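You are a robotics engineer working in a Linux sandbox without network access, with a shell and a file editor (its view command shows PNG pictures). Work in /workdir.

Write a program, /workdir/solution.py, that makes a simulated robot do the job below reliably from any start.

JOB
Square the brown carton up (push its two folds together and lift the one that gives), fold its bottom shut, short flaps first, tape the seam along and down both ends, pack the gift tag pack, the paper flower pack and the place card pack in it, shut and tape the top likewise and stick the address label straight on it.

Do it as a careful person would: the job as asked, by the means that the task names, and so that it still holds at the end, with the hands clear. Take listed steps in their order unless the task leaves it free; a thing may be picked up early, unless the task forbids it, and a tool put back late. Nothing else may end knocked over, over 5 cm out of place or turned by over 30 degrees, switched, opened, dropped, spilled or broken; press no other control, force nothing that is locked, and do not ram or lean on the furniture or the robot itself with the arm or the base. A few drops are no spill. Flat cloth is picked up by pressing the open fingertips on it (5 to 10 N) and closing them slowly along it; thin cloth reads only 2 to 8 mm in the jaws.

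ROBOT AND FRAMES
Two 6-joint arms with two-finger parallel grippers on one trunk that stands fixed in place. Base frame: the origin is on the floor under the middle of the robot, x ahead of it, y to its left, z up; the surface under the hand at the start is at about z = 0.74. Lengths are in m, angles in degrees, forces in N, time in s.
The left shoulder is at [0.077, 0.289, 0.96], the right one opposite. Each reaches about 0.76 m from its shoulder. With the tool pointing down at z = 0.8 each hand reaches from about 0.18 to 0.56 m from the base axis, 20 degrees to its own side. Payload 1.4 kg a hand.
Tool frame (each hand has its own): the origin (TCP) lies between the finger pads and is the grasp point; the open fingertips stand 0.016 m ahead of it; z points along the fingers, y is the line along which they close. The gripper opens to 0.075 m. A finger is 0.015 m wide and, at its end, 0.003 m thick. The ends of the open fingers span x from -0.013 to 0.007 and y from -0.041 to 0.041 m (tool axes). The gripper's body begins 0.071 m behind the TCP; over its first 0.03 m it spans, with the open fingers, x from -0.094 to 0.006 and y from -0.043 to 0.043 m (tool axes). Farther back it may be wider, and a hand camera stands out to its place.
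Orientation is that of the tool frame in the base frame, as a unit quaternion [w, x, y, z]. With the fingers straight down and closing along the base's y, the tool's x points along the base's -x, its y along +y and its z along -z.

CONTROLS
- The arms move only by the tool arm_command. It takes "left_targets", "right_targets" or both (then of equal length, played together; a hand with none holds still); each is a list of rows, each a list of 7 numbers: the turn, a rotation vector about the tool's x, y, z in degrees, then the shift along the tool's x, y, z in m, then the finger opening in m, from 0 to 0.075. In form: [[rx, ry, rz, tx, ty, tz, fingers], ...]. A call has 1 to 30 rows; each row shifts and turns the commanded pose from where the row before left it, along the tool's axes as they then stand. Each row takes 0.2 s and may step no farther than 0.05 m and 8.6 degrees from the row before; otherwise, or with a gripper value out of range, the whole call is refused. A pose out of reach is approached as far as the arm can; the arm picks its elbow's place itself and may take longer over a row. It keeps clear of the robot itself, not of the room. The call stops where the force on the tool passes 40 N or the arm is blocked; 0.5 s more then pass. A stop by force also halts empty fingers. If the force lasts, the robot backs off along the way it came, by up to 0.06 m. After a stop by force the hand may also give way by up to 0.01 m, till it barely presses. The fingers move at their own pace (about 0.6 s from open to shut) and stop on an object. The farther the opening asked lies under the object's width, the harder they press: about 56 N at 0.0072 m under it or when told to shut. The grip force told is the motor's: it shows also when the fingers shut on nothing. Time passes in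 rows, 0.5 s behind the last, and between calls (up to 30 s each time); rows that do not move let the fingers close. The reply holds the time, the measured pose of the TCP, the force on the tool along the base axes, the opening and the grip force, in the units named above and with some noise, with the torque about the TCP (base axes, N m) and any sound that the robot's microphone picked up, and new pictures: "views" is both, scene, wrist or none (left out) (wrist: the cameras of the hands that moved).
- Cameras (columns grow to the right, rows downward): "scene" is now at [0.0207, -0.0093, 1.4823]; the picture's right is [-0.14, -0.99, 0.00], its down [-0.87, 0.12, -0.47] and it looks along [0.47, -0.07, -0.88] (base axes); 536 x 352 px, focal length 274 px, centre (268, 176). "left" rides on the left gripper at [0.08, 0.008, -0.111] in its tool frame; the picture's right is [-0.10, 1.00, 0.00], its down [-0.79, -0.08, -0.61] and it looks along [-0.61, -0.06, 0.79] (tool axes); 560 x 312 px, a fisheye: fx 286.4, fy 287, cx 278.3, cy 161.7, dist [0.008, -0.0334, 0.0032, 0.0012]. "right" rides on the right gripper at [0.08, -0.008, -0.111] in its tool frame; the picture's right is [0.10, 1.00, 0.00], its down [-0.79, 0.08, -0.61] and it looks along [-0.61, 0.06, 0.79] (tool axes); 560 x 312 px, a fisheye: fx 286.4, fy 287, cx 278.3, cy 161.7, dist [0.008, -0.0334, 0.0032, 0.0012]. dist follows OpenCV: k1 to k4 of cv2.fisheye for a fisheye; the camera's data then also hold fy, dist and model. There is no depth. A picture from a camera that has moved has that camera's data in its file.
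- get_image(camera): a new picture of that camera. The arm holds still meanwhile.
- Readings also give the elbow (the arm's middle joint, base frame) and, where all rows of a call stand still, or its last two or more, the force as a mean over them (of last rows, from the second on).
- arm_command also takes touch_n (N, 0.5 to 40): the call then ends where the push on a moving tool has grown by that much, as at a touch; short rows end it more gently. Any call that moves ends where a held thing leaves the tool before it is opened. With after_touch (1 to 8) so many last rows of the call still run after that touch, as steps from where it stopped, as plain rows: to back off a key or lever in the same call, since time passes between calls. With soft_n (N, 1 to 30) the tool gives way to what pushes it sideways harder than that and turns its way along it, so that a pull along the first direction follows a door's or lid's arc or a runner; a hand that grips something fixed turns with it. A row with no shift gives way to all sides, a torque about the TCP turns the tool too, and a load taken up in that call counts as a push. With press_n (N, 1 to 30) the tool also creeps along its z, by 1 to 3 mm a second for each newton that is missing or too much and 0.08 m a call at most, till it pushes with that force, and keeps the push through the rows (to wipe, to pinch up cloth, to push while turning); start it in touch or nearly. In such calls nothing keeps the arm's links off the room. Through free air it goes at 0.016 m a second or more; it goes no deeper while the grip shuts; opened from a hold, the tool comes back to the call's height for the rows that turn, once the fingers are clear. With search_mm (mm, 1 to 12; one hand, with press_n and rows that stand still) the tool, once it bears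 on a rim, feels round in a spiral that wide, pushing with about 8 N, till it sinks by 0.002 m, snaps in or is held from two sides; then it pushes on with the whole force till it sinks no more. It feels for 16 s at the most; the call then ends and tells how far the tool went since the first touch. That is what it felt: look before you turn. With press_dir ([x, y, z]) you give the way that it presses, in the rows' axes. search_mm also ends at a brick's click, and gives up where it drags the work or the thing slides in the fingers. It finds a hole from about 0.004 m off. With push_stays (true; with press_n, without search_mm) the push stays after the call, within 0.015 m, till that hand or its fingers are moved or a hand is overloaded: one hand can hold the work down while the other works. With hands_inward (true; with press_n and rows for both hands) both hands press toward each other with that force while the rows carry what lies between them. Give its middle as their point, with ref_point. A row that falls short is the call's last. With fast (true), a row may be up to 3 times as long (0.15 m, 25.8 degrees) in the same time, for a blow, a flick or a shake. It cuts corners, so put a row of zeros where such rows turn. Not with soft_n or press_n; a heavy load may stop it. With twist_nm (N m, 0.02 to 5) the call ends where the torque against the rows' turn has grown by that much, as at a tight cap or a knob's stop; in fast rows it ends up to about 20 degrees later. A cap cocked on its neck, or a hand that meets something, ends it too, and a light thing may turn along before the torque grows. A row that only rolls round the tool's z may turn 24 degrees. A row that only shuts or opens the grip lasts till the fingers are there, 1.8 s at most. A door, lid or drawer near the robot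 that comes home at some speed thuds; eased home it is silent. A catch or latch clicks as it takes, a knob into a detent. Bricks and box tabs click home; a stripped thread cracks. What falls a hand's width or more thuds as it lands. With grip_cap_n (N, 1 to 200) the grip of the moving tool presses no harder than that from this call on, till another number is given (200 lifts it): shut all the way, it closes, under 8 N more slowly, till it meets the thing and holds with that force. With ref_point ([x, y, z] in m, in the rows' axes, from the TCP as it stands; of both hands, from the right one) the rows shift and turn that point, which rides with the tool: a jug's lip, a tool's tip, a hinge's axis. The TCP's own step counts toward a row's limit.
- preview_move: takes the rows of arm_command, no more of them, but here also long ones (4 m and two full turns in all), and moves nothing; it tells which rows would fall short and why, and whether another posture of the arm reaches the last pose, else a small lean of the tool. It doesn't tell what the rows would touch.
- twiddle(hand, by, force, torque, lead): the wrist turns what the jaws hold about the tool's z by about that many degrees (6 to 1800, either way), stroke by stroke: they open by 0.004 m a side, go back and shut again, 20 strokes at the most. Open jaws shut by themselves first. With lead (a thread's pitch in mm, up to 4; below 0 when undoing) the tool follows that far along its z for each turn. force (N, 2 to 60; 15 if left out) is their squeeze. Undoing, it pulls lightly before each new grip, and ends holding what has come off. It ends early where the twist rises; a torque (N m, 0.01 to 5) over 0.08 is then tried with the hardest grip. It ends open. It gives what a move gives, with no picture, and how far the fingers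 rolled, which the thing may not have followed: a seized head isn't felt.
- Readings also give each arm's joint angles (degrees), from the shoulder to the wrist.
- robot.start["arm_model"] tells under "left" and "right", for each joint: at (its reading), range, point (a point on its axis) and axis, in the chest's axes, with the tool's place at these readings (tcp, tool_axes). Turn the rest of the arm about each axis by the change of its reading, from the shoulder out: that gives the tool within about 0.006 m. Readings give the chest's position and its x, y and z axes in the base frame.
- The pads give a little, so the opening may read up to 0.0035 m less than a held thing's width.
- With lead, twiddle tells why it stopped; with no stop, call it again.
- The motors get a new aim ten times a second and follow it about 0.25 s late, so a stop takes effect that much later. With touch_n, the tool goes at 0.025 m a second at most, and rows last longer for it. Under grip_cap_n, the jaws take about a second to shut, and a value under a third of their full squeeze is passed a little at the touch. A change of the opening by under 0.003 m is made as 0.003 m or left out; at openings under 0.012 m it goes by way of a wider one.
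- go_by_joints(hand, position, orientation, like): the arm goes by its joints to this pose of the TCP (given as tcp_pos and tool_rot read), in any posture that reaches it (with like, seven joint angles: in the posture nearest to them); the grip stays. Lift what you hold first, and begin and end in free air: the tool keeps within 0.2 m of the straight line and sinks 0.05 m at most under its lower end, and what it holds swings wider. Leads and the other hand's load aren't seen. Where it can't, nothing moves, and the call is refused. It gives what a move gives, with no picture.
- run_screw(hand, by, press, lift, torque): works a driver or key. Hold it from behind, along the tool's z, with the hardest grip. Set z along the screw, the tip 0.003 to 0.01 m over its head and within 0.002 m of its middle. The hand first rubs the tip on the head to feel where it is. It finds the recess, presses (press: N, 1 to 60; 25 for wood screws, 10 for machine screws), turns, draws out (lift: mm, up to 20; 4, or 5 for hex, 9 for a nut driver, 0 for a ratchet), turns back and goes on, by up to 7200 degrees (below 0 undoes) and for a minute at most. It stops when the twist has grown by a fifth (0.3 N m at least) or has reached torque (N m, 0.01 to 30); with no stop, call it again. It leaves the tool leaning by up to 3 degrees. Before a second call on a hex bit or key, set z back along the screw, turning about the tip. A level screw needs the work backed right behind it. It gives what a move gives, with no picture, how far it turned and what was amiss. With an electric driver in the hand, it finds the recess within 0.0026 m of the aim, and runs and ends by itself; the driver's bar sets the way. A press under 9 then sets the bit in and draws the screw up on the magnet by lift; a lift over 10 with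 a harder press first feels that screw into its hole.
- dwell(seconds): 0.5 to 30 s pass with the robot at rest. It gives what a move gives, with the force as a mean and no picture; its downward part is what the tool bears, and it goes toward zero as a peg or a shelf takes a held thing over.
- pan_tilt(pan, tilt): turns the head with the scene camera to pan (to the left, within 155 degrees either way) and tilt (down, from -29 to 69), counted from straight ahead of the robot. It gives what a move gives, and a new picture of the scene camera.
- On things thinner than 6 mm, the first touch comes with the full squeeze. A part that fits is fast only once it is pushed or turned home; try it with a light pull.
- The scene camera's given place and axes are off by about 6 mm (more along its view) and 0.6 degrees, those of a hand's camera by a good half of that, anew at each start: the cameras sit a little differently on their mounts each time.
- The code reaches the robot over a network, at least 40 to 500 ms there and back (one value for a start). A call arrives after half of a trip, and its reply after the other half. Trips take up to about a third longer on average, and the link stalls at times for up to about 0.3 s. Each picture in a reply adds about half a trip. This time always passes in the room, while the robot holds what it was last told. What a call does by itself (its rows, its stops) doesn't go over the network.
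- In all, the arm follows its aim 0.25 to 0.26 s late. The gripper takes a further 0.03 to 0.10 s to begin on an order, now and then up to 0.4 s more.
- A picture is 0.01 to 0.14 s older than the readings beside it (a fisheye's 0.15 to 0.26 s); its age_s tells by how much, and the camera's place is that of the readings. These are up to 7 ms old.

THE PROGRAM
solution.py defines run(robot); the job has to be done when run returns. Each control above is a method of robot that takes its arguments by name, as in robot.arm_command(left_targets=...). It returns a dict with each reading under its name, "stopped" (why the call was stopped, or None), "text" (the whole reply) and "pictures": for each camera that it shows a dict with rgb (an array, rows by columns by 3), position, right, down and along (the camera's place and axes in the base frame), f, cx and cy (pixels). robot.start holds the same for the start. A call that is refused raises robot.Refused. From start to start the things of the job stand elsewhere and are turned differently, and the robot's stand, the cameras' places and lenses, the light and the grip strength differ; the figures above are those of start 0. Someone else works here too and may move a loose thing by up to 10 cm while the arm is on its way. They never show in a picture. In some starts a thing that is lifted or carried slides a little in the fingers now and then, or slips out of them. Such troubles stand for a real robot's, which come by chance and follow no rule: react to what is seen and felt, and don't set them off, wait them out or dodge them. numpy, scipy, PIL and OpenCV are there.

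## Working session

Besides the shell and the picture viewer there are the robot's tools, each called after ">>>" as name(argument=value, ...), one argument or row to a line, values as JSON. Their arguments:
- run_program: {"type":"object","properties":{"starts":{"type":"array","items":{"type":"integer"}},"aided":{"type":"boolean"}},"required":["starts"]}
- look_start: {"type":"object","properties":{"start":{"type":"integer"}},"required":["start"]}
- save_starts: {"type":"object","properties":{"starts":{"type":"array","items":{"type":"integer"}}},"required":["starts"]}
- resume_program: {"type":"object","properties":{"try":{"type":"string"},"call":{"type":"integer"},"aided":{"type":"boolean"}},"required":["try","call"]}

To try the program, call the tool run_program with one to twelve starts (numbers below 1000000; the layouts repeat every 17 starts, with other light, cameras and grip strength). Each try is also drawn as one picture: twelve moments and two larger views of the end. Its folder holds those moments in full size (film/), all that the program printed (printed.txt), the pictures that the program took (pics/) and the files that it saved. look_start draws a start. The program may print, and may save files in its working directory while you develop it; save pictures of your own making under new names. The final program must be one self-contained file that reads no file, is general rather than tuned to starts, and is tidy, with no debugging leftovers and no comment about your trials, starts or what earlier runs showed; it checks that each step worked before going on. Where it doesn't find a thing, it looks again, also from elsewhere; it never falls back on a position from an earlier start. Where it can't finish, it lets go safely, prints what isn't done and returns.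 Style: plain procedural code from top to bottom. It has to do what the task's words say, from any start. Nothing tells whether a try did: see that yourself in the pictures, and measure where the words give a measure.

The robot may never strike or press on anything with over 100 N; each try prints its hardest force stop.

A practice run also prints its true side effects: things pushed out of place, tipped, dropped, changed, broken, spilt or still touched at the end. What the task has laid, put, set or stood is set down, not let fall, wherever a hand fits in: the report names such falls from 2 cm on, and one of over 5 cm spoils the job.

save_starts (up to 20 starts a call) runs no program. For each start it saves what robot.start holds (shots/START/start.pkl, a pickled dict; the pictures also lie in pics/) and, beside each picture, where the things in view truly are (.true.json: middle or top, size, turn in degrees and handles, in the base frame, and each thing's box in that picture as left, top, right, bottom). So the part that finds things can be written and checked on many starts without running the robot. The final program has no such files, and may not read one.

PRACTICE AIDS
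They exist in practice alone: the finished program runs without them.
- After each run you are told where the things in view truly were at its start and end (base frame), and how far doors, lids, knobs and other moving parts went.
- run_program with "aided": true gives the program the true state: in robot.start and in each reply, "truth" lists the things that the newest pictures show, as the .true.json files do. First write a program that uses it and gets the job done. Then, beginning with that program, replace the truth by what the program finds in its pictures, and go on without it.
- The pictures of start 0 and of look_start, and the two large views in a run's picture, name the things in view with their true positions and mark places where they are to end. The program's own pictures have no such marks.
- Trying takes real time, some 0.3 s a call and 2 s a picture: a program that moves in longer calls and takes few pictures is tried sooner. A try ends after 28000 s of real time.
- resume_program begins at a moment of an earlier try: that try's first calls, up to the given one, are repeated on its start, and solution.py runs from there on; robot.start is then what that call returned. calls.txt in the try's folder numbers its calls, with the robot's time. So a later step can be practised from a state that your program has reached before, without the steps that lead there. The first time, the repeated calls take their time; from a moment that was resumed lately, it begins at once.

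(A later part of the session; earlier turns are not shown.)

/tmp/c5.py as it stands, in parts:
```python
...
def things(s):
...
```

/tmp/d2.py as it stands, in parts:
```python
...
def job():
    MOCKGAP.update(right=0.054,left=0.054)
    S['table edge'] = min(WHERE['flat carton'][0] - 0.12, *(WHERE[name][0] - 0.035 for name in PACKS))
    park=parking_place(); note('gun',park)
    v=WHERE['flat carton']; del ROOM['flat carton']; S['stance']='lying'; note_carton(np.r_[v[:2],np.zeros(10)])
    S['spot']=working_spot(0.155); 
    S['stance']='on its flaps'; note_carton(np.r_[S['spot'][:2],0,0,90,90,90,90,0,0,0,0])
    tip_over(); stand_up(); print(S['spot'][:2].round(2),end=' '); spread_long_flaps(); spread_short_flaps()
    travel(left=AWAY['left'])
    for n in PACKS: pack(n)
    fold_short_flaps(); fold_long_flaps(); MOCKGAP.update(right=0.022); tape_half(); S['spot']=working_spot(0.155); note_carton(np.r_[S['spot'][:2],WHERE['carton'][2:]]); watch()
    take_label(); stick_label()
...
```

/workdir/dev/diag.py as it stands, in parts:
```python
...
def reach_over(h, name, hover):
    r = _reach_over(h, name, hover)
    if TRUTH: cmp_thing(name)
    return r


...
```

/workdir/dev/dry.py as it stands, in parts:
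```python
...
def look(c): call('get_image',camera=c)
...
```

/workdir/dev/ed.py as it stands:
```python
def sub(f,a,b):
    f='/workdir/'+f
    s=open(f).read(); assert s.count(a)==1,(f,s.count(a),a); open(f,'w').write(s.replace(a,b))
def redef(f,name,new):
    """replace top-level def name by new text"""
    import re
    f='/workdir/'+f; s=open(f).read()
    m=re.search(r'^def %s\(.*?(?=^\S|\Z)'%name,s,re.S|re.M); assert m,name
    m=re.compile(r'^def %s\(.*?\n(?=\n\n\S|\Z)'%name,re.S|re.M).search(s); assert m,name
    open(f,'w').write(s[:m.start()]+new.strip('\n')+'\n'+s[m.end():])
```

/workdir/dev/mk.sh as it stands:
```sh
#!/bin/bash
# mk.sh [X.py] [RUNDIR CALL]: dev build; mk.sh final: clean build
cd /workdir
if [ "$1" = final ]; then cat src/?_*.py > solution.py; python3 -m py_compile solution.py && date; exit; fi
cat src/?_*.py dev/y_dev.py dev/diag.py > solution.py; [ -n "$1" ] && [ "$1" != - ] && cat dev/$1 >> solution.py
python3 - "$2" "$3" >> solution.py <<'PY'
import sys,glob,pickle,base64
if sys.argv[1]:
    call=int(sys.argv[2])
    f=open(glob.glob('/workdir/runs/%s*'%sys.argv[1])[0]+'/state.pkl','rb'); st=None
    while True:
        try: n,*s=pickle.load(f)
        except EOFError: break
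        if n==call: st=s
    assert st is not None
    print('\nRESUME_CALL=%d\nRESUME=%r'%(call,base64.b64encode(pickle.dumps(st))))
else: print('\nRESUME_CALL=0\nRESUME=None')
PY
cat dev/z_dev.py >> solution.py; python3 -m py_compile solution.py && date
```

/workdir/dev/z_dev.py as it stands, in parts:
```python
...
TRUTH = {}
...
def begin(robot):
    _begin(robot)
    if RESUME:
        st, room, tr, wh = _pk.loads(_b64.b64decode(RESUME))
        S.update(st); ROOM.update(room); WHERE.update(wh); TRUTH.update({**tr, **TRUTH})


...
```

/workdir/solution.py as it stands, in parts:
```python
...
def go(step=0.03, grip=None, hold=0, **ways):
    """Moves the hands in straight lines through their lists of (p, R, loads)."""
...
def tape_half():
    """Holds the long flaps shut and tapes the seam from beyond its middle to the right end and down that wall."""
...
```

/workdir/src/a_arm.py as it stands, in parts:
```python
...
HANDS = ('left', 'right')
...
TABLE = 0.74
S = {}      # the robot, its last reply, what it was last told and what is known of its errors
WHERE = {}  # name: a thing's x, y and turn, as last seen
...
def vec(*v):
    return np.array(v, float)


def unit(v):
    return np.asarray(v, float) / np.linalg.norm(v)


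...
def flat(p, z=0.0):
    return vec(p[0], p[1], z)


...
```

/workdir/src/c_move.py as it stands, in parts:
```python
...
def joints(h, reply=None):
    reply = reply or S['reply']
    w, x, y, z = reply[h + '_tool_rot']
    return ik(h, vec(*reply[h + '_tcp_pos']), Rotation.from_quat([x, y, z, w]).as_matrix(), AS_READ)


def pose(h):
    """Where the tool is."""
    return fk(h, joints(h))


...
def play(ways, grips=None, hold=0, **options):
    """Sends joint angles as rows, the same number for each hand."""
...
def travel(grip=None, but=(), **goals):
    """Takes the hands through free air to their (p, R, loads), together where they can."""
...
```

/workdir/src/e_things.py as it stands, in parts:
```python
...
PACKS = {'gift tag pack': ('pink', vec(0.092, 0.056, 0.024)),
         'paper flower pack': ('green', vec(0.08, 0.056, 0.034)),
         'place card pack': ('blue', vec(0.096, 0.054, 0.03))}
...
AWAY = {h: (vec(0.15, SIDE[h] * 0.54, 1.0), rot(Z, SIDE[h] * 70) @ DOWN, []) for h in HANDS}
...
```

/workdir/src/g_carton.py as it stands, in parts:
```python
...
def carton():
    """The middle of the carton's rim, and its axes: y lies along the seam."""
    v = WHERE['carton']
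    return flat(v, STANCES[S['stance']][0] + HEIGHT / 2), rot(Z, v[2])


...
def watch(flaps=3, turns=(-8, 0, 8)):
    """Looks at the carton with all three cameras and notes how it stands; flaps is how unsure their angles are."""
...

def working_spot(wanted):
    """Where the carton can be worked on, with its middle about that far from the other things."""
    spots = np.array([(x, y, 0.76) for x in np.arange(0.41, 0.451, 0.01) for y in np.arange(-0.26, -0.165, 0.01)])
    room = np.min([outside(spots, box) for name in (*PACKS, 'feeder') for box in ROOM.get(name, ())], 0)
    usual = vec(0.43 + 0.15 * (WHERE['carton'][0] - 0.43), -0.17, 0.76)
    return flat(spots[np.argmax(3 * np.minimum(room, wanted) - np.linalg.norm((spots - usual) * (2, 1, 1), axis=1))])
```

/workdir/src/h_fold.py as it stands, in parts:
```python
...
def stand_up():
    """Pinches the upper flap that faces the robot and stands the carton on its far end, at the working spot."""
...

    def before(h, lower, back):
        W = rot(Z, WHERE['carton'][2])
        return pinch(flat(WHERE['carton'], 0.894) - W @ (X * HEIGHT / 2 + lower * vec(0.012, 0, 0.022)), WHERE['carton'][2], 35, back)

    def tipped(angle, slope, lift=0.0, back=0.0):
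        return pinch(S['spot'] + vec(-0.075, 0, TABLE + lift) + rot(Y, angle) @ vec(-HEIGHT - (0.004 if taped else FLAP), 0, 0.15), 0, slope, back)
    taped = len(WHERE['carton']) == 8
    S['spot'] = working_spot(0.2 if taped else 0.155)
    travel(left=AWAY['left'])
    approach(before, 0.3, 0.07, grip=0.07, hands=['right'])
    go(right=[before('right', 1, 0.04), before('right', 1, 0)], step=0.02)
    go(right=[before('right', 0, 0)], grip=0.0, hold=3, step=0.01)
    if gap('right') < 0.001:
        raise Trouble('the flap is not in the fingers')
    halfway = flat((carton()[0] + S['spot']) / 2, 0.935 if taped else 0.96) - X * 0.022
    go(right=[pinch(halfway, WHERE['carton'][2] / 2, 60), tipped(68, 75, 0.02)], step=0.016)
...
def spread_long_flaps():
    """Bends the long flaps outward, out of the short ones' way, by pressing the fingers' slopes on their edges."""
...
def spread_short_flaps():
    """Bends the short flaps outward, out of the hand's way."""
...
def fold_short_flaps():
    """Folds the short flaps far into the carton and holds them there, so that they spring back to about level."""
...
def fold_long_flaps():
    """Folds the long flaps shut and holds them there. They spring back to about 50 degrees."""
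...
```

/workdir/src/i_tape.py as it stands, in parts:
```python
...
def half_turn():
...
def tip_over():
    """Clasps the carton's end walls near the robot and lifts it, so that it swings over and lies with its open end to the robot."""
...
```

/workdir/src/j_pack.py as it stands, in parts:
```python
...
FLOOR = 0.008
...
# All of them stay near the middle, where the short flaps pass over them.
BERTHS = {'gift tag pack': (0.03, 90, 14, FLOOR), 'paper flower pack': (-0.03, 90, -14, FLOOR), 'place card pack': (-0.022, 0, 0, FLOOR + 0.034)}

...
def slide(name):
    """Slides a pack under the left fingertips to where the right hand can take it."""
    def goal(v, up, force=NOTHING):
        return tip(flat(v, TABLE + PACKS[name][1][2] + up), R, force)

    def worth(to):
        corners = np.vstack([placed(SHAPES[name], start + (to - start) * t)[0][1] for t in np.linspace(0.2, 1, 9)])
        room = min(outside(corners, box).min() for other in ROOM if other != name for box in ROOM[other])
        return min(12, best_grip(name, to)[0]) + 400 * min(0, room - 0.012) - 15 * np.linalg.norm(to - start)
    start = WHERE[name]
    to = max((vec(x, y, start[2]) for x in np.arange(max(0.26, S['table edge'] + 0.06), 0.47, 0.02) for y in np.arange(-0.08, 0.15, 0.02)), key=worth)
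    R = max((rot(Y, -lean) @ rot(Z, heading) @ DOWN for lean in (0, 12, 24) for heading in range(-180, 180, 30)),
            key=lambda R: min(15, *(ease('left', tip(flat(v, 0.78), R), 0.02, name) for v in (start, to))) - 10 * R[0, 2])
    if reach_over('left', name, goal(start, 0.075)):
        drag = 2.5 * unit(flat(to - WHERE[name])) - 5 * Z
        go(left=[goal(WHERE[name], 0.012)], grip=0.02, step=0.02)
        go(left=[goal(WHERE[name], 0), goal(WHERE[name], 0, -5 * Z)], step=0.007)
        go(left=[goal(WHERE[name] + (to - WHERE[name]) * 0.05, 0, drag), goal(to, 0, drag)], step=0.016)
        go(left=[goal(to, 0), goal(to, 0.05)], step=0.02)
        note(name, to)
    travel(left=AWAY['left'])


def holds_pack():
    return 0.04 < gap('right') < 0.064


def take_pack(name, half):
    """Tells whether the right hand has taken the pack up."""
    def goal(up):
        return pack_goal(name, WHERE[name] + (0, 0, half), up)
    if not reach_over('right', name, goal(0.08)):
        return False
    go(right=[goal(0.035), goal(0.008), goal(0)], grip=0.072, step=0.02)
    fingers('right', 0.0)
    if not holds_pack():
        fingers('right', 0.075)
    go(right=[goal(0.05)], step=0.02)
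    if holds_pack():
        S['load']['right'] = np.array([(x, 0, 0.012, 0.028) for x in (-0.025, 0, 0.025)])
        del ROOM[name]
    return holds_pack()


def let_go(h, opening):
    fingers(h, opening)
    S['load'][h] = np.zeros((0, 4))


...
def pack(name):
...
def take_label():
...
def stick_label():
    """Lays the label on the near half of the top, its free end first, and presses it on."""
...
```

View /workdir/pics/a.png

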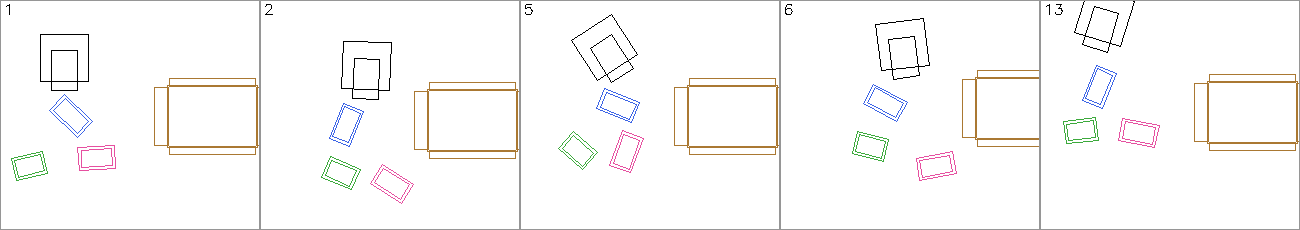

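```bash
cd /workdir && cat > /tmp/e1.py <<'E'
exec(open('/workdir/dev/ed.py').read())
sub('src/g_carton.py','''def working_spot(wanted):
    """Where the carton can be worked on, with its middle about that far from the other things."""''','''def working_spot(y=-0.17, wanted=0.155):
    """Where the carton can be worked on, near this y and with its middle about that far from the other things."""''')
sub('src/g_carton.py',"0.43), -0.17, 0.76)","0.43), y, 0.76)")
sub('src/h_fold.py',"working_spot(0.2 if taped else 0.155)","working_spot(-0.21, 0.2) if taped else working_spot()")
sub('src/j_pack.py',"S['table edge'] + 0.06","S['table edge'] + 0.035")
sub('src/j_pack.py',"unit(flat(to - WHERE[name]))","unit(flat(to - WHERE[name]) + 1e-6 * X)")
E
python3 /tmp/e1.py; sed -i 's/working_spot(0.155)/working_spot()/g' /tmp/d2.py
(python3 /tmp/d2.py 2 5 6 13 > /tmp/o1 2>&1 & python3 /tmp/d2.py 14 15 16 3 8 > /tmp/o2 2>&1; wait; cat /tmp/o1 /tmp/o2 | grep -v "both arms")
cat > dev/r6.py <<'E'


def resync():
    S['told'] = {h: joints(h) for h in HANDS}
    S['aim'] = {h: (*pose(h), []) for h in HANDS}


def packs_now():
    rim, W = carton()
    print('#%d' % S['robot'].n, [(n[:2], ((vec(*t['centre']) - flat(rim, TABLE)) @ W * 1000).round().astype(int).tolist(), t['yaw'], t['tilt']) for n, t in TRUTH.items() if 'pack' in n], S['sounds'])
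    S['sounds'].clear()


def run(robot):
    begin(robot)
    resync()
    S['table edge'] = 0.19
    watch()
    tip_over()
    stand_up()
    spread_long_flaps()
    watch(flaps=[8, 8, 3, 3])
    spread_short_flaps()
    watch(flaps=[3, 3, 8, 8])
    travel(left=AWAY['left'])
    for name in PACKS:
        pack(name)
        look('right')
        packs_now()
    watch()
    packs_now()
    print('deep', fold_short_flaps())
    watch()
    print('shut', fold_long_flaps())
    watch(flaps=[8, 8, 3, 3])
E
dev/mk.sh r6.py 071_start3 225
```

```text
[ 0.43 -0.21] pa [0.29 0.16] [0.28 0.12] 15 pl [0.41 0.14] [0.38 0.12] 15 2 335 32
[ 0.43 -0.21] pa [0.34 0.22] [0.34 0.08] 16 pl [0.46 0.12] [0.38 0.06] 12 5 332 29
[ 0.43 -0.25] pa [0.36 0.14] [0.33 0.1 ] 13 pl [0.46 0.1 ] [0.39 0.04] 18 6 333 23
[ 0.43 -0.21] gi [0.39 0.11] [0.39 0.06] 12 pa [0.39 0.26] [0.39 0.06] 16 pl [0.5  0.21] [0.39 0.12] 13 13 355 28
tip_over left room 2:10feed19
spread_short_flaps right lee 6:-7J6-
fold_short_flaps right lee 2:-11J6- 5:-11J6- 6:-15J6- 13:-11J6-
stick_label left lee 2:-6J6- 5:-6J6- 6:-6J6- 13:-6J6-
[ 0.44 -0.26] pl [0.44 0.1 ] [0.4  0.04] 17 14 315 30
[ 0.43 -0.21] gi [0.22 0.12] [0.26 0.06] 22 pa [0.2  0.26] [0.28 0.14] 12 pl [0.34 0.15] [0.32 0.12] 13 15 345 24
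[ 0.43 -0.21] pa [0.32 0.24] [0.32 0.1 ] 14 pl [0.44 0.14] [0.36 0.08] 15 16 334 26
[ 0.43 -0.21] pa [0.28 0.21] [0.26 0.14] 15 pl [0.39 0.13] [0.34 0.1 ] 15 3 335 25
[ 0.43 -0.21] pa [0.21 0.16] [0.26 0.  ] 32 8 315 27
tip_over left room 3:10feed19 8:7feed19
tip_over right room 15:10plate31 8:10plate31
spread_short_flaps right lee 14:-7J6-
reach_over right room 8:9plate35
take_pack right room 14:11feed42 15:-4feed37 8:10plate35
reach_over left room 15:-10plate40 8:1plate42
slide left room 15:4plate17 16:11feed34
fold_short_flaps right lee 14:-16J6- 15:-11J6- 16:-11J6- 3:-11J6- 8:-11J6-
fold_long_flaps left lee 14:-6J3-
stick_label left lee 14:-6J6- 15:-6J6- 16:-6J6- 3:-6J6- 8:-6J6-
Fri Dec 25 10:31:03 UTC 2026
```

>>> resume_program(
  try="071_start3",
  call=225,
  aided=true,
)

```text
start 3: the program ran to its end; ended at 632 s after 69 calls; force stops 0; side effects: none; picture: runs/073_start3/film.png
truly, at the start (base frame, m): brown carton middle [0.323, -0.203, 0.742], turned -59.0 degrees; gift tag pack middle [0.259, 0.058, 0.752], turned -83.0 degrees; brown carton inside top [0.289, -0.223, 0.818], turned -59.0 degrees; paper flower pack middle [0.283, 0.206, 0.757], turned 104.0 degrees; place card pack middle [0.387, 0.127, 0.755], turned -81.0 degrees; address label middle [0.498, 0.131, 0.815], turned -94.0 degrees; brown carton left wall middle [0.305, -0.173, 0.748], turned to 2.0 degrees (shut 90.0, open 0.0); brown carton left bottom flap middle [0.236, -0.213, 0.748], turned to 0.0 degrees (shut 90.0, open 0.0); brown carton front bottom flap middle [0.251, -0.246, 0.742], turned to 0.0 degrees (shut 90.0, open 0.0); brown carton left top flap middle [0.374, -0.132, 0.748], turned to 0.0 degrees (shut 90.0, open 0.0); brown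 carton back wall middle [0.399, -0.332, 0.751], turned to 178.0 degrees (shut 90.0, open 0.0); brown carton front top flap middle [0.395, -0.16, 0.742], turned to 0.0 degrees (shut 90.0, open 0.0); brown carton back bottom flap middle [0.327, -0.375, 0.751], turned to 0.0 degrees (shut 90.0, open 0.0); brown carton back top flap middle [0.471, -0.289, 0.751], turned to 0.0 degrees (shut 90.0, open 0.0); label feeder middle [0.531, 0.129, 0.777], turned -94.0 degrees; blue tape gun middle [0.49, -0.538, 0.769], turned 11.0 degrees
truly, at the end (base frame, m): brown carton middle [0.34, -0.206, 0.787], turned 90.0 degrees; gift tag pack middle [0.45, -0.202, 0.759], turned 88.0 degrees; brown carton inside top [0.417, -0.206, 0.748], turned 90.0 degrees; paper flower pack middle [0.287, 0.169, 0.757], turned 106.0 degrees; place card pack middle [0.387, 0.127, 0.755], turned -81.0 degrees; address label middle [0.498, 0.131, 0.815], turned -94.0 degrees; brown carton right top flap middle [0.416, -0.077, 0.864], turned to -23.5 degrees (shut 90.0, open 0.0); label feeder middle [0.531, 0.129, 0.777], turned -94.0 degrees; brown carton right wall middle [0.417, -0.092, 0.787], turned to 88.4 degrees (shut 90.0, open 0.0); brown carton right bottom flap middle [0.418, -0.13, 0.746], turned to 89.8 degrees (shut 90.0, open 0.0); brown carton front top flap middle [0.334, -0.206, 0.871], turned to -9.2 degrees (shut 90.0, open 0.0); brown carton back bottom flap middle [0.456, -0.202, 0.742], turned to 90.1 degrees (shut 90.0, open 0.0); brown carton back wall middle [0.494, -0.202, 0.787], turned to 91.6 degrees (shut 90.0, open 0.0); brown carton back top flap middle [0.503, -0.202, 0.87], turned to -13.2 degrees (shut 90.0, open 0.0)
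truly, parts that move: brown carton left wall turns from 90 (shut) to 0 (open) degrees: 2 at the start, 2 to 88.5 on the way, 88.4 at the end; brown carton left bottom flap turns from 90 (shut) to 0 (open) degrees: 0 at the start, 0 to 90.5 on the way, 89.8 at the end; brown carton front bottom flap turns from 90 (shut) to 0 (open) degrees: 0 at the start, 0 to 90.3 on the way, 90.1 at the end; brown carton left top flap turns from 90 (shut) to 0 (open) degrees: 0 at the start, -46.6 to 0 on the way, -23.1 at the end; brown carton back wall turns from 90 (shut) to 0 (open) degrees: 178 at the start, 91.5 to 178 on the way, 91.6 at the end; brown carton front top flap turns from 90 (shut) to 0 (open) degrees: 0 at the start, -23.1 to 0.8 on the way, -9.2 at the end; brown carton back bottom flap turns from 90 (shut) to 0 (open) degrees: 0 at the start, 0 to 90.3 on the way, 90.1 at the end; brown carton back top flap turns from 90 (shut) to 0 (open) degrees: 0 at the start, -29.9 to 16.4 on the way, -13.2 at the end
#229 t468 run err [-1  3] -1.1 sh -1.5 (1, 0.56) [ 0.42  -0.16   1.901]
#240 t495 tip_over err [ 2 -3] 0.1 sh -1.6 (1, 0.58) [ 0.442 -0.163 -4.9  ]
#253 t527 stand_up err [4 2] -0.3 sh -1.6 (1, 0.7) [ 0.42  -0.204 -0.339]
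#261 t545 run err [4 2] -0.8 sh -1.6 (1, 0.59) [ 0.419 -0.204 -0.822]
#269 t559 run err [4 6] -1.2 sh -1.6 (1, 0.57) [ 0.419 -0.2   -1.187]
#273 gift t err [2 2] 1.0 [0.92 0.78] [  0.261   0.06  -82.043]
#282 [('gi', [31, -1, 19], 88.0, 0), ('pa', [-145, 403, 17], 104.0, 0), ('pl', [-39, 327, 15], -81.0, 0)] []
#285 paper  err [-1  0] -0.3 [0.84 0.96] [  0.282   0.206 -76.261]
#293 paper  err [1 4] 0.1 [0.79 0.69] [  0.288   0.173 -73.904]
EXC Trouble('stopped in row 19 (left hand): the arm was blocked (arm near the other arm); the commanded pose is now the measured one') [('run', 1592), ('pack', 1450), ('slide', 1394), ('reach_over', 1552), ('reach_over', 807)]
```

```bash
cd /workdir && cat dev/lg.py dev/v.py; python3 dev/lg.py 073_start3 283 291; ls runs/073_start3/pics | tail -32 | tr '\n' ' '
```

```text
# lg.py RUN from to : per call, aim-vs-reached tip, forces, joints
exec(open('/workdir/dev/off.py').read())
import sys
L=readlog(sys.argv[1]); a,b=int(sys.argv[2]),int(sys.argv[3])
for e in L:
    if a<=e['n']<=b and e['name'] in('arm_command','dwell'):
        S['errors']=e['errors']; out=[]
        for h in HANDS:
            if e['name']=='dwell' or h+'_targets' in e['kw']:
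                q=joints(h,e['reply']); p,R=fk(h,q); P,Q,_=e['aim'][h]; t=p+R@TIP
                out.append('%s tip %s d%s r%.0f F%s g%.4f q%s'%(h[0],t.round(3),((t-P-Q@TIP)*1000).round().astype(int),np.linalg.norm(rotvec(R@Q.T)),np.round(e['reply'][h+'_ft_force']).astype(int),e['reply'][h+'_finger_gap'],q.round().astype(int)[1:4]))
        print(e['n'],[t for t in e['tags'] if t.split(':')[0] not in ('call','play','go','both')][0],' | '.join(out),heard(e['reply']) or '')
#!/usr/bin/env python3
"""v.py run cols scale sel... ; run = number or 'last'; sel = index into the sorted pictures (after the start's), a:b range, f<k> film; optional @x0,y0,x1,y1"""
import sys, os, glob
from PIL import Image, ImageDraw
run, cols, sc = sys.argv[1], int(sys.argv[2]), float(sys.argv[3])
d = sorted(glob.glob('/workdir/runs/*'))[-1] if run=='last' else glob.glob("/workdir/runs/%s*"%(run if "_" in run else "%03d_"%int(run)))[0]
allp=[f for f in sorted(glob.glob(d+'/pics/*.png')) if not os.path.basename(f).startswith('000_')]
film=sorted(glob.glob(d+'/film/*.png'))
ims=[]
if os.path.exists('/workdir/pics/a.png'): os.remove('/workdir/pics/a.png')
for s in sys.argv[4:]:
    crop=None
    if '@' in s:
        s,c=s.split('@'); crop=[int(v) for v in c.split(',')]
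    src=allp
    if s[0]=='f': src=film; s=s[1:]
    elif s[0] in 'slr':
        src=[f for f in allp if {'s':'scene','l':'left','r':'right'}[s[0]] in os.path.basename(f)]; s=s[1:]
    elif s[0]=='u':
        src=sorted(f for f in glob.glob(d+'/*.png')+glob.glob(d+'/*.jpg') if not f.endswith('film.png')); s=s[1:]
    fs = src[slice(*[int(v) if v else None for v in s.split(':')])] if ':' in s else [src[int(s)]]
    for f in fs:
        im=Image.open(f).convert('RGB')
        if crop: im=im.crop(crop)
        im=im.resize((int(im.width*sc),int(im.height*sc)),Image.LANCZOS)
        n=os.path.basename(f)[:-4]
        dr=ImageDraw.Draw(im); dr.rectangle([0,0,6*len(n)+4,12],fill=(0,0,0)); dr.text((2,0),n,fill=(255,255,0))
        ims.append(im)
w=max(i.width for i in ims); h=max(i.height for i in ims)
rows=(len(ims)+cols-1)//cols
M=Image.new('RGB',(w*min(cols,len(ims)),h*rows))
for k,im in enumerate(ims): M.paste(im,((k%cols)*w,(k//cols)*h))
M.save('/workdir/pics/a.png'); print(d,len(allp),M.size)
283 travel:366 l tip [0.287 0.209 0.849] d[ 137 -331 -135] r170 F[1 0 0] g0.0748 q[  2 130  50] 
284 fingers:341 l tip [0.287 0.209 0.849] d[-4 -1  0] r0 F[1 1 0] g0.0748 q[  2 130  50] 
286 slide:1396 l tip [0.279 0.206 0.787] d[-3  0  1] r0 F[0 0 2] g0.0197 q[ 10 138  34] 
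287 slide:1397 l tip [0.276 0.205 0.773] d[-6 -1 -1] r1 F[0 1 0] g0.0197 q[ 12 139  31] 
288 slide:1398 l tip [0.279 0.128 0.772] d[ -1 -12  -2] r3 F[-2  2  2] g0.0197 q[ 19 130  31] 
289 slide:1399 l tip [0.277 0.14  0.824] d[-3  0  0] r1 F[ 0 -1 -2] g0.0197 q[ 12 125  46] 
290 travel:366 l tip [0.147 0.54  0.984] d[-133  400  160] r170 F[-1 -2 -2] g0.0197 q[ 6 94 82] 
291 travel:366 r tip [0.277 0.141 0.837] d[-146  341  -85] r158 F[-1 -5  0] g0.0748 q[69 25 84] 
286_scene.json 286_scene.png 294_scene.json 294_scene.png 295_left.json 295_left.png 296_right.json 296_right.png 298_scene.json 298_scene.png 302_scene.json 302_scene.png 303_left.json 303_left.png 304_right.json 304_right.png 306_scene.json 306_scene.png 310_scene.json 310_scene.png 311_left.json 311_left.png 312_right.json 312_right.png 316_right.json 316_right.png 326_right.json 326_right.png 329_left.json 329_left.png 338_right.json 338_right.png 
```

View /workdir/runs/073_start3/film.png

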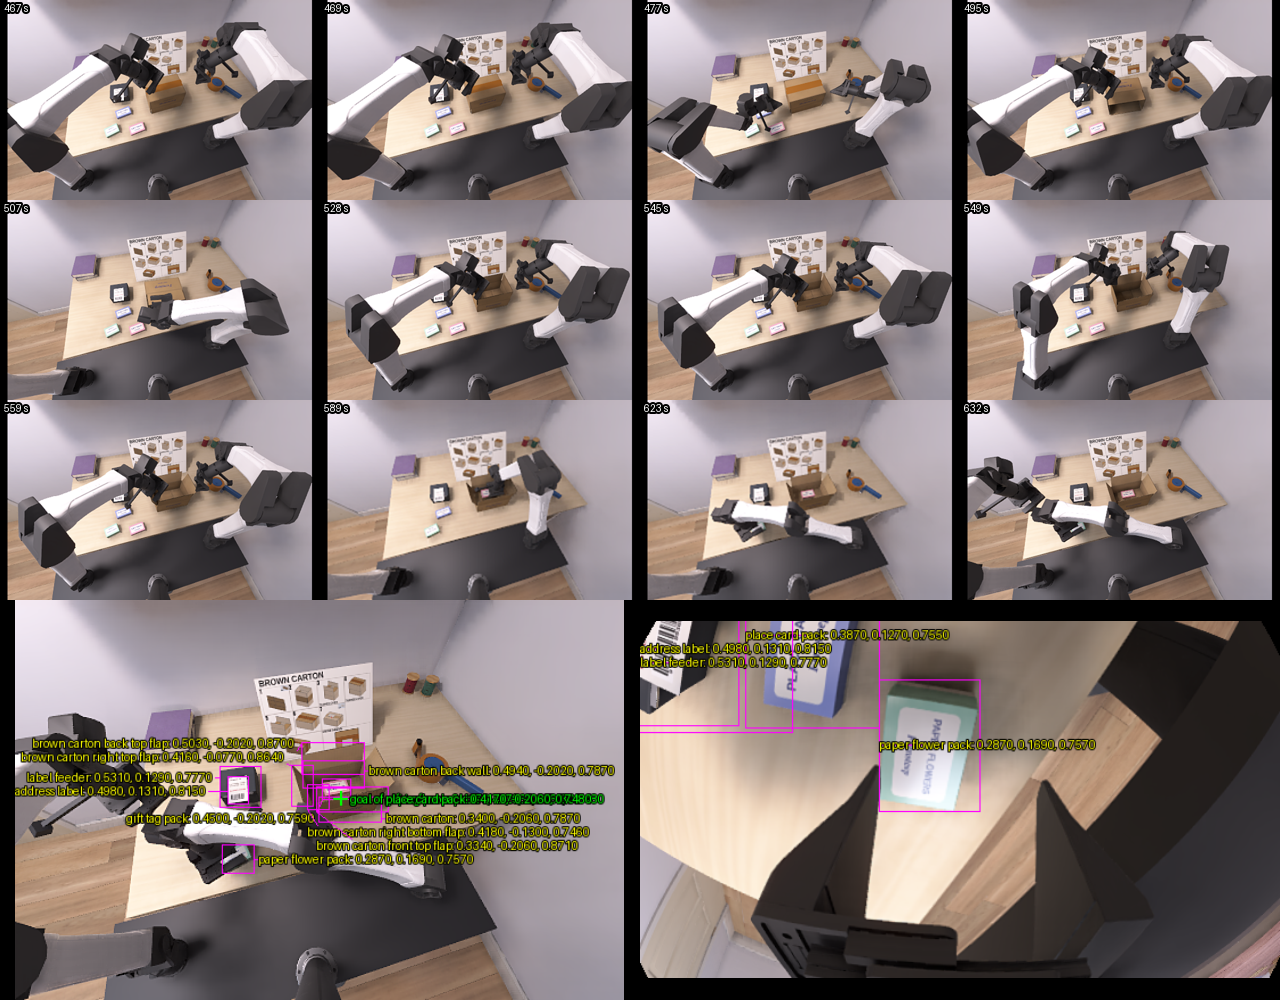

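```bash
cd /workdir && cat > /tmp/e1.py <<'E'
exec(open('/workdir/dev/ed.py').read())
f='src/j_pack.py'
sub(f,"    if reach_over('left', name, goal(start, 0.075)):\n        drag = 2.5 * unit(flat(to - WHERE[name]) + 1e-6 * X) - 5 * Z","    travel(right=AWAY['right'])\n    if reach_over('left', name, goal(start, 0.075)):\n        drag = 3 * unit(flat(to - WHERE[name]) + 1e-6 * X) - 11 * Z")
sub(f,"goal(WHERE[name], 0, -5 * Z)]","goal(WHERE[name], 0, -5 * Z), goal(WHERE[name], 0, -11 * Z)]")
sub(f,"go(left=[goal(to, 0), goal(to, 0.05)], step=0.02)","go(left=[goal(to, 0.003, flat(drag) / 2), goal(to, 0.05)], step=0.02)")
E
python3 /tmp/e1.py; cat > dev/common.py <<'E'


def resync():
    S['told'] = {h: joints(h) for h in HANDS}
    S['aim'] = {h: (*pose(h), []) for h in HANDS}


def packs_now():
    rim, W = carton()
    print('#%d' % S['robot'].n, [(n[:2], ((vec(*t['centre']) - flat(rim, TABLE)) @ W * 1000).round().astype(int).tolist(), t['yaw'], t['tilt']) for n, t in TRUTH.items() if 'pack' in n], S['sounds'])
    S['sounds'].clear()


def trace():
    st, at = S['seen']
    print('%d' % S['robot'].n, np.round(np.array(st) * 1000).astype(int), (at * 1000).round().astype(int), *S['sounds'], end=' | ')
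    S['sounds'].clear()


def label_now(tag):
    t = TRUTH['address label']; rim, W = carton()
    print('#%d' % S['robot'].n, tag, ((vec(*t['centre']) - rim) @ W * 1000).round(), t['yaw'], t['tilt'], t['foot_top_z'], 'carton', TRUTH['brown carton']['yaw'], S['sounds'])
    S['sounds'].clear()
E
sed -i 's#dev/y_dev.py dev/diag.py > solution.py#dev/y_dev.py dev/diag.py dev/common.py > solution.py#' dev/mk.sh
cat > dev/r6.py <<'E'


def run(robot):
    begin(robot)
    resync()
    S['sounds'].clear()
    for name in list(PACKS)[1:]:
        pack(name)
        look('right')
        packs_now()
    watch()
    packs_now()
    print('deep', fold_short_flaps())
    watch()
    print('shut', fold_long_flaps())
    watch(flaps=[8, 8, 3, 3])
    tape_half()
    watch()
E
dev/mk.sh r6.py 073_start3 282
```

```text
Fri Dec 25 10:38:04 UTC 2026
```

>>> resume_program(
  try="073_start3",
  call=282,
  aided=true,
)

```text
start 3: the program ran to its end; ended at 825 s after 99 calls; force stops 0; side effects: order flowers broken; picture: runs/074_start3/film.png
truly, at the start (base frame, m): brown carton middle [0.323, -0.203, 0.742], turned -59.0 degrees; gift tag pack middle [0.259, 0.058, 0.752], turned -83.0 degrees; brown carton inside top [0.289, -0.223, 0.818], turned -59.0 degrees; paper flower pack middle [0.283, 0.206, 0.757], turned 104.0 degrees; place card pack middle [0.387, 0.127, 0.755], turned -81.0 degrees; address label middle [0.498, 0.131, 0.815], turned -94.0 degrees; brown carton left wall middle [0.305, -0.173, 0.748], turned to 2.0 degrees (shut 90.0, open 0.0); brown carton left bottom flap middle [0.236, -0.213, 0.748], turned to 0.0 degrees (shut 90.0, open 0.0); brown carton front bottom flap middle [0.251, -0.246, 0.742], turned to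 0.0 degrees (shut 90.0, open 0.0); brown carton left top flap middle [0.374, -0.132, 0.748], turned to 0.0 degrees (shut 90.0, open 0.0); brown carton back wall middle [0.399, -0.332, 0.751], turned to 178.0 degrees (shut 90.0, open 0.0); brown carton front top flap middle [0.395, -0.16, 0.742], turned to 0.0 degrees (shut 90.0, open 0.0); brown carton back bottom flap middle [0.327, -0.375, 0.751], turned to 0.0 degrees (shut 90.0, open 0.0); brown carton back top flap middle [0.471, -0.289, 0.751], turned to 0.0 degrees (shut 90.0, open 0.0); label feeder middle [0.531, 0.129, 0.777], turned -94.0 degrees; blue tape gun middle [0.49, -0.538, 0.769], turned 11.0 degrees
truly, at the end (base frame, m): brown carton middle [0.34, -0.193, 0.787], turned 90.0 degrees; address label middle [0.498, 0.131, 0.815], turned -94.0 degrees; brown carton right top flap middle [0.418, -0.118, 0.829], turned to 90.1 degrees (shut 90.0, open 0.0); brown carton left top flap middle [0.415, -0.265, 0.829], turned to 90.1 degrees (shut 90.0, open 0.0); brown carton front top flap middle [0.378, -0.193, 0.833], turned to 90.3 degrees (shut 90.0, open 0.0); brown carton right wall middle [0.417, -0.08, 0.787], turned to 88.5 degrees (shut 90.0, open 0.0); brown carton left wall middle [0.416, -0.303, 0.787], turned to 88.5 degrees (shut 90.0, open 0.0); brown carton back top flap middle [0.455, -0.19, 0.833], turned to 90.3 degrees (shut 90.0, open 0.0); brown carton back wall middle [0.493, -0.19, 0.787], turned to 91.5 degrees (shut 90.0, open 0.0); label feeder middle [0.531, 0.129, 0.777], turned -94.0 degrees; blue tape gun middle [0.418, -0.612, 0.769], turned 29.0 degrees; carton leaflet middle [0.729, -0.212, 0.873], turned -90.0 degrees
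truly, parts that move: brown carton left wall turns from 90 (shut) to 0 (open) degrees: 2 at the start, 2 to 88.5 on the way, 88.5 at the end; brown carton left bottom flap turns from 90 (shut) to 0 (open) degrees: 0 at the start, 0 to 90.5 on the way, 89.7 at the end; brown carton front bottom flap turns from 90 (shut) to 0 (open) degrees: 0 at the start, 0 to 90.3 on the way, 90 at the end; brown carton left top flap turns from 90 (shut) to 0 (open) degrees: 0 at the start, -46.6 to 149.9 on the way, 90.1 at the end; brown carton back wall turns from 90 (shut) to 0 (open) degrees: 178 at the start, 91.5 to 178 on the way, 91.5 at the end; brown carton front top flap turns from 90 (shut) to 0 (open) degrees: 0 at the start, -9.2 to 90.3 on the way, 90.3 at the end; brown carton back bottom flap turns from 90 (shut) to 0 (open) degrees: 0 at the start, 0 to 90.3 on the way, 90.1 at the end; brown carton back top flap turns from 90 (shut) to 0 (open) degrees: 0 at the start, -29.9 to 90.3 on the way, 90.3 at the end
#286 paper  err [-2  1] -0.3 [0.85 0.96] [  0.281   0.207 -76.262]
#294 paper  err [1 4] -1.0 [0.81 0.66] [  0.285   0.141 -76.977]
  #300 ['put_in:1442', 'pack:1453'] the right forearm leant on something, up to 6 N
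  #301 ['fingers:341', 'let_go:1427'] the right forearm leant on something, up to 6 N
#303 [('gi', [41, -1, 19], 87.0, 0), ('pa', [-26, -2, 24], -92.0, 0), ('pl', [-39, 327, 15], -81.0, 0)] ['crack']
#307 place  err [0 0] 0.5 [0.88 0.66] [  0.387   0.127 -80.496]
#315 place  err [2 6] 0.2 [0.79 0.76] [  0.383   0.084 -80.846]
#324 [('gi', [41, -1, 19], 87.0, 0), ('pa', [-26, -2, 24], -92.0, 0), ('pl', [-23, -2, 56], 179.0, 0)] []
#328 t704 run err [4 6] -0.6 sh -1.6 (1, 0.57) [ 0.42  -0.2   -0.562]
#328 [('gi', [40, -2, 19], 87.0, 0), ('pa', [-27, -3, 24], -92.0, 0), ('pl', [-24, -3, 56], 179.0, 0)] []
deep True
#338 t729 run err [3 4] -0.6 sh -1.6 (1, 0.67) [ 0.419 -0.201 -0.627]
shut True
#348 t756 run err [3 4] 0.2 sh -1.5 (1, 0.66) [ 0.419 -0.202  0.189]
#354 gun err [3 2] 0.3 [0.76 0.64] [ 0.564 -0.583 29.335]
359 [-20  50] [  3 -21  54] | 360 [ 0 -1] [ 7  1 12] rip | 361 [30 16] [-5 24 13] rip | 362 [-40  16] [ -1 -44  13] rip rip | 363 [-100   16] [   0 -105   13] rip | 364 [-112   16] [  -2 -110   14] | 365 [-124   10] [  -2 -125    7] | 366 [-132   -8] [   3 -135   -6] | 367 [-126  -16] [  -1 -113  -13] rip | 368 [-126  -60] [  -4 -113  -61] rip snap rip | 369 [-126  -10] [   0 -113   -6] snap rip | 370 [-126   22] [ -8 -87  28] | 371 [-230   55] [   3 -233   59] snap | #381 t824 run err [2 3] -0.8 sh -1.5 (1, 0.66) [ 0.418 -0.19  -0.808]
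```

```bash
cd /workdir && python3 dev/lg.py 074_start3 294 302; python3 dev/v.py 074_start3 2 1.0 r-1@130,20,430,250 l-1@130,20,430,250 r1 r2
```

```text
295 take_pack:1415 r tip [0.285 0.14  0.754] d[ 0 -2 -1] r0 F[0 1 1] g0.0718 q[74 34 71] 
296 fingers:341 r tip [0.285 0.14  0.755] d[ 1 -1  0] r0 F[1 5 2] g0.0497 q[74 34 71] ['crack']
297 take_pack:1419 r tip [0.286 0.141 0.803] d[ 2  0 -2] r0 F[-1 -3  0] g0.0497 q[75 21 83] 
298 travel:366 r tip [ 0.422 -0.2    0.932] d[ 137 -342  127] r166 F[2 1 0] g0.0497 q[  7 106  52] 
299 put_in:1441 r tip [ 0.386 -0.201  0.783] d[ 1 -1  2] r1 F[ 0 -1  2] g0.0497 q[ 37 101  56] 
300 put_in:1442 r tip [ 0.393 -0.201  0.773] d[ 8 -1  3] r2 F[-4  0  5] g0.0497 q[ 38 101  52] 
301 fingers:341 r tip [ 0.394 -0.2    0.773] d[8 0 4] r2 F[1 0 2] g0.0656 q[ 37 102  52] 
302 put_in:1444 r tip [ 0.423 -0.201  0.932] d[ 0 -1  0] r0 F[ 0  0 -1] g0.0659 q[  7 107  52] 
/workdir/runs/074_start3 23 (1120, 624)
```

View /workdir/pics/a.png

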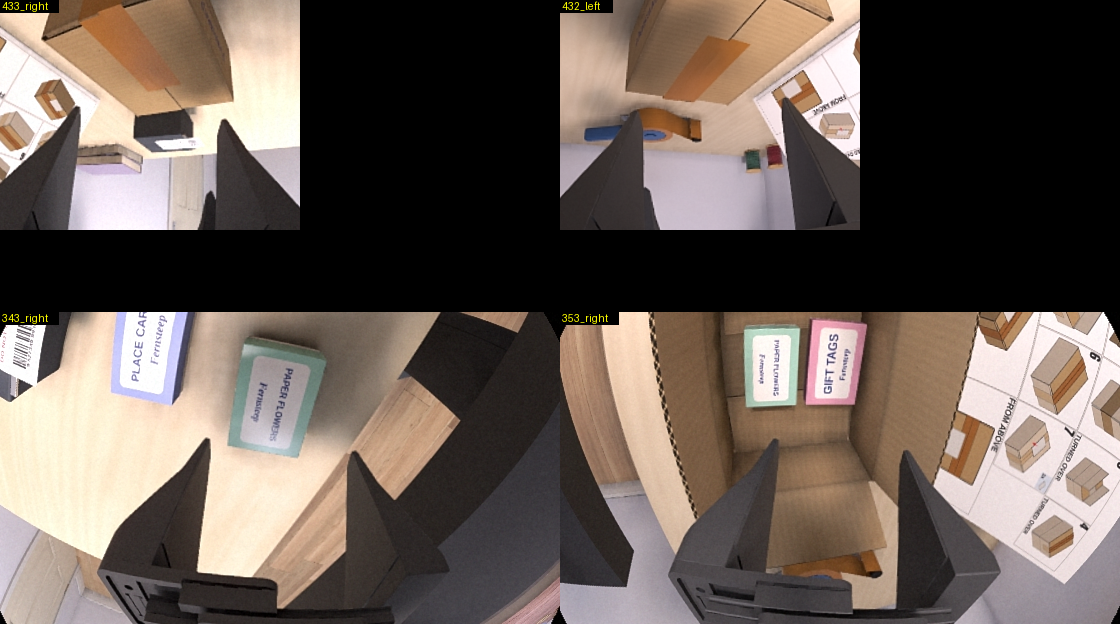

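```bash
cd /workdir && python3 dev/v.py 074_start3 1 2.2 r-1@100,0,440,150; python3 dev/lg.py 074_start3 359 372 | sed 's/l tip[^|]*| //'
```

```text
/workdir/runs/074_start3 23 (748, 330)
359 roll:1234 r tip [ 0.444 -0.275  1.078] d[1 0 4] r1 F[ 1  0 -2] g0.0219 q[-32 150 -29] 
360 roll:1234 r tip [ 0.443 -0.256  1.036] d[ 3 -1 13] r2 F[-1 -1 -3] g0.0219 q[-25 159 -47] ['rip']
361 roll:1234 r tip [ 0.44  -0.228  1.034] d[ 0 -3 -2] r1 F[-1 -2  2] g0.0219 q[-25 156 -41] ['rip']
362 roll:1234 r tip [ 0.444 -0.298  1.033] d[ 0 -3 -2] r1 F[0 1 2] g0.0219 q[-27 157 -40] ['rip', 'rip']
363 roll:1234 r tip [ 0.445 -0.358  1.033] d[ 0 -3 -2] r1 F[-2  2  3] g0.0219 q[-24 156 -42] ['rip']
364 roll:1234 r tip [ 0.445 -0.366  1.033] d[-1  1 -3] r1 F[-2  2  0] g0.0219 q[-23 155 -41] 
365 roll:1234 r tip [ 0.445 -0.38   1.026] d[-1 -1 -3] r2 F[ 0  0 -2] g0.0219 q[-20 155 -44] 
366 roll:1234 r tip [ 0.446 -0.388  1.015] d[ 1 -1  3] r1 F[-1  2 -2] g0.0219 q[-16 157 -52] 
367 roll:1234 r tip [ 0.445 -0.374  1.005] d[0 7 1] r3 F[ 2 -6 -3] g0.0219 q[-15 159 -54] ['rip']
368 roll:1234 r tip [ 0.444 -0.374  0.956] d[-1  7 -4] r3 F[ 0 -2 -1] g0.0219 q[ -1 164 -72] ['rip', 'snap', 'rip']
369 roll:1234 r tip [ 0.446 -0.374  1.012] d[0 8 2] r3 F[-2 -4 -2] g0.0219 q[-16 158 -52] ['snap', 'rip']
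370 roll:1234 r tip [ 0.444 -0.361  1.041] d[-1 21 -1] r8 F[ 1  0 -7] g0.0219 q[-22 153 -40] 
371 roll:1234 r tip [ 0.445 -0.487  1.079] d[ 0 -1  4] r1 F[-1  1 -6] g0.0219 q[-11 137 -37] ['snap']
372 swing_gun:1222 r tip [ 0.381 -0.649  0.796] d[ 0 -2  5] r0 F[-3  5 -3] g0.0219 q[50 71 58] 
```

View /workdir/pics/a.png

```text
The path /workdir/pics/a.png does not exist. Please provide a valid path.
```

```bash
cd /workdir && python3 dev/v.py 074_start3 1 2.2 r-1@100,0,440,150
```

```text
/workdir/runs/074_start3 23 (748, 330)
```

View /workdir/pics/a.png

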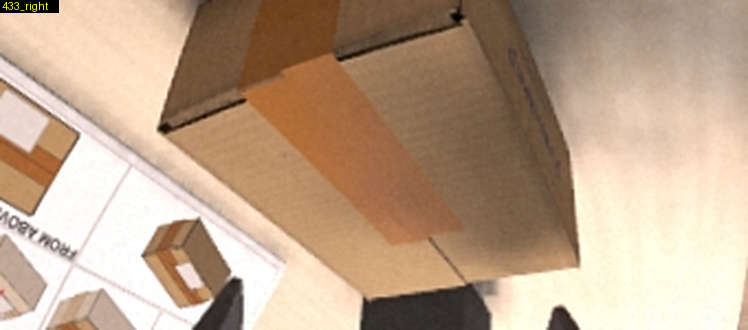

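```bash
cd /workdir && cat > /tmp/e1.py <<'E'
exec(open('/workdir/dev/ed.py').read())
f='src/j_pack.py'
sub(f,"(0.03, 90, 14, FLOOR), 'paper flower pack': (-0.03, 90, -14, FLOOR)","(0.036, 90, 16, FLOOR), 'paper flower pack': (-0.025, 90, -6, FLOOR)")
sub(f,"    fingers('right', 0.0)\n    if not holds_pack():\n        fingers('right', 0.075)\n","    fingers('right', 0.0, hold=4, squeeze=8)\n    if not holds_pack():\n        fingers('right', 0.075)\n")
redef('src/c_move.py','fingers','''
def fingers(h, opening, hold=2, squeeze=200):
    play({h: S['told'][h][None]}, {h: opening}, hold, grip_cap_n=squeeze)
''')
sub(f,"    fingers(h, opening)\n    S['load']","    fingers(h, opening)\n    S['load']")
E
python3 /tmp/e1.py; cat > dev/r6.py <<'E'


_look = look
def look(c):
    import sys
    p = _look(c)
    if sys._getframe(1).f_code.co_name == 'stick_label':
        label_now(c)
    return p


def run(robot):
    begin(robot)
    resync()
    S['sounds'].clear()
    S['spot'] = working_spot()
    half_turn()
    tape_half()
    watch()
    take_label()
    look('scene'); label_now('taken')
    stick_label()
    watch(); label_now('end')
E
dev/mk.sh r6.py 074_start3 381
```

```text
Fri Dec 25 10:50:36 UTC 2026
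```

>>> resume_program(
  try="074_start3",
  call=381,
  aided=true,
)

```text
start 3: the program ran to its end; ended at 991 s after 87 calls; force stops 0; side effects: order flowers broken; picture: runs/075_start3/film.png
truly, at the start (base frame, m): brown carton middle [0.323, -0.203, 0.742], turned -59.0 degrees; gift tag pack middle [0.259, 0.058, 0.752], turned -83.0 degrees; brown carton inside top [0.289, -0.223, 0.818], turned -59.0 degrees; paper flower pack middle [0.283, 0.206, 0.757], turned 104.0 degrees; place card pack middle [0.387, 0.127, 0.755], turned -81.0 degrees; address label middle [0.498, 0.131, 0.815], turned -94.0 degrees; brown carton left wall middle [0.305, -0.173, 0.748], turned to 2.0 degrees (shut 90.0, open 0.0); brown carton left bottom flap middle [0.236, -0.213, 0.748], turned to 0.0 degrees (shut 90.0, open 0.0); brown carton front bottom flap middle [0.251, -0.246, 0.742], turned to 0.0 degrees (shut 90.0, open 0.0); brown carton left top flap middle [0.374, -0.132, 0.748], turned to 0.0 degrees (shut 90.0, open 0.0); brown carton back wall middle [0.399, -0.332, 0.751], turned to 178.0 degrees (shut 90.0, open 0.0); brown carton front top flap middle [0.395, -0.16, 0.742], turned to 0.0 degrees (shut 90.0, open 0.0); brown carton back bottom flap middle [0.327, -0.375, 0.751], turned to 0.0 degrees (shut 90.0, open 0.0); brown carton back top flap middle [0.471, -0.289, 0.751], turned to 0.0 degrees (shut 90.0, open 0.0); label feeder middle [0.531, 0.129, 0.777], turned -94.0 degrees; blue tape gun middle [0.49, -0.538, 0.769], turned 11.0 degrees
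truly, at the end (base frame, m): brown carton middle [0.5, -0.141, 0.787], turned -89.0 degrees; address label middle [0.383, -0.145, 0.835], turned -179.0 degrees; brown carton right top flap middle [0.424, -0.219, 0.829], turned to 90.0 degrees (shut 90.0, open 0.0); brown carton left top flap middle [0.422, -0.072, 0.829], turned to 90.0 degrees (shut 90.0, open 0.0); brown carton back top flap middle [0.384, -0.148, 0.833], turned to 90.2 degrees (shut 90.0, open 0.0); brown carton right wall middle [0.425, -0.257, 0.787], turned to 88.4 degrees (shut 90.0, open 0.0); brown carton left wall middle [0.42, -0.033, 0.787], turned to 88.4 degrees (shut 90.0, open 0.0); brown carton back wall middle [0.346, -0.149, 0.788], turned to 91.6 degrees (shut 90.0, open 0.0); brown carton front top flap middle [0.461, -0.142, 0.833], turned to 90.3 degrees (shut 90.0, open 0.0); label feeder middle [0.531, 0.129, 0.777], turned -94.0 degrees; blue tape gun middle [0.419, -0.612, 0.769], turned 29.0 degrees; carton leaflet middle [0.729, -0.212, 0.873], turned -90.0 degrees
truly, parts that move: brown carton left wall turns from 90 (shut) to 0 (open) degrees: 2 at the start, 2 to 88.5 on the way, 88.4 at the end; brown carton left bottom flap turns from 90 (shut) to 0 (open) degrees: 0 at the start, 0 to 89.8 on the way, 89.7 at the end; brown carton front bottom flap turns from 90 (shut) to 0 (open) degrees: 0 at the start, 0 to 90.1 on the way, 90 at the end; brown carton left top flap turns from 90 (shut) to 0 (open) degrees: 0 at the start, -23.1 to 149.9 on the way, 90 at the end; brown carton back wall turns from 90 (shut) to 0 (open) degrees: 178 at the start, 91.5 to 178 on the way, 91.6 at the end; brown carton front top flap turns from 90 (shut) to 0 (open) degrees: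 0 at the start, -9.2 to 90.3 on the way, 90.3 at the end; brown carton back bottom flap turns from 90 (shut) to 0 (open) degrees: 0 at the start, 0 to 90.1 on the way, 90 at the end; brown carton back top flap turns from 90 (shut) to 0 (open) degrees: 0 at the start, -16.4 to 90.3 on the way, 90.2 at the end
#390 t839 push_round err [1 0] 0.3 sh -1.5 (1, 0.62) [  0.412  -0.165 -96.708]
#399 t854 push_round err [-1 -1] 0.2 sh -1.5 (2, 0.71) [ 0.378 -0.164 24.235]
#408 t867 push_round err [0 0] -1.2 sh -1.5 (1, 0.61) [ 0.425 -0.159  1.798]
#414 gun err [3 2] 0.1 [0.77 0.68] [ 0.564 -0.587 29.1  ]
419 [-20  50] [  0 -19  51] | 420 [ 0 -1] [ 8  4 10] | 421 [30 16] [-2 27 13] rip | 422 [-40  16] [  2 -42  13] rip | 423 [-100   16] [   0 -102   13] rip rip | 424 [-112   16] [  -2 -106   13] | 425 [-124   10] [   4 -120   14] | 426 [-132   -8] [   0 -134   -8] | 427 [-126  -16] [  -2 -110  -14] rip | 428 [-126  -60] [  -6 -111  -63] | 429 [-126  -10] [  -1 -110   -5] | 430 [-126   22] [ -7 -88  29] rip | 431 [-230   55] [   1 -230   56] snap | #441 t935 run err [ 0 -1] 0.0 sh -1.6 (1, 0.64) [ 0.425 -0.144  1.044]
#444 feeder err [2 0] 0.0 [0.67 0.38] [ 0.533  0.129 -3.987]
#450 taken [ 10. 279.  49.] -95.0 40 [0.851, 0.913] carton -89.0 []
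#454 scene [-42.  -1.  10.] -179.0 3 [0.835, 0.851] carton -89.0 []
#458 right [-42.  -1.   9.] -179.0 4 [0.835, 0.85] carton -89.0 []
#461 right [-43.  -0.   3.] -179.0 4 [0.835, 0.838] carton -89.0 []
#468 t989 run err [ 1 -3] -0.3 sh -1.6 (1, 0.55) [ 0.426 -0.145  0.74 ]
#468 end [-43.   1.   2.] -179.0 0 [0.835, 0.835] carton -89.0 []
```

```bash
cd /workdir && python3 dev/v.py 075_start3 2 1.0 r-3 r-2 r-1 l-1
```

```text
/workdir/runs/075_start3 26 (1120, 624)
```

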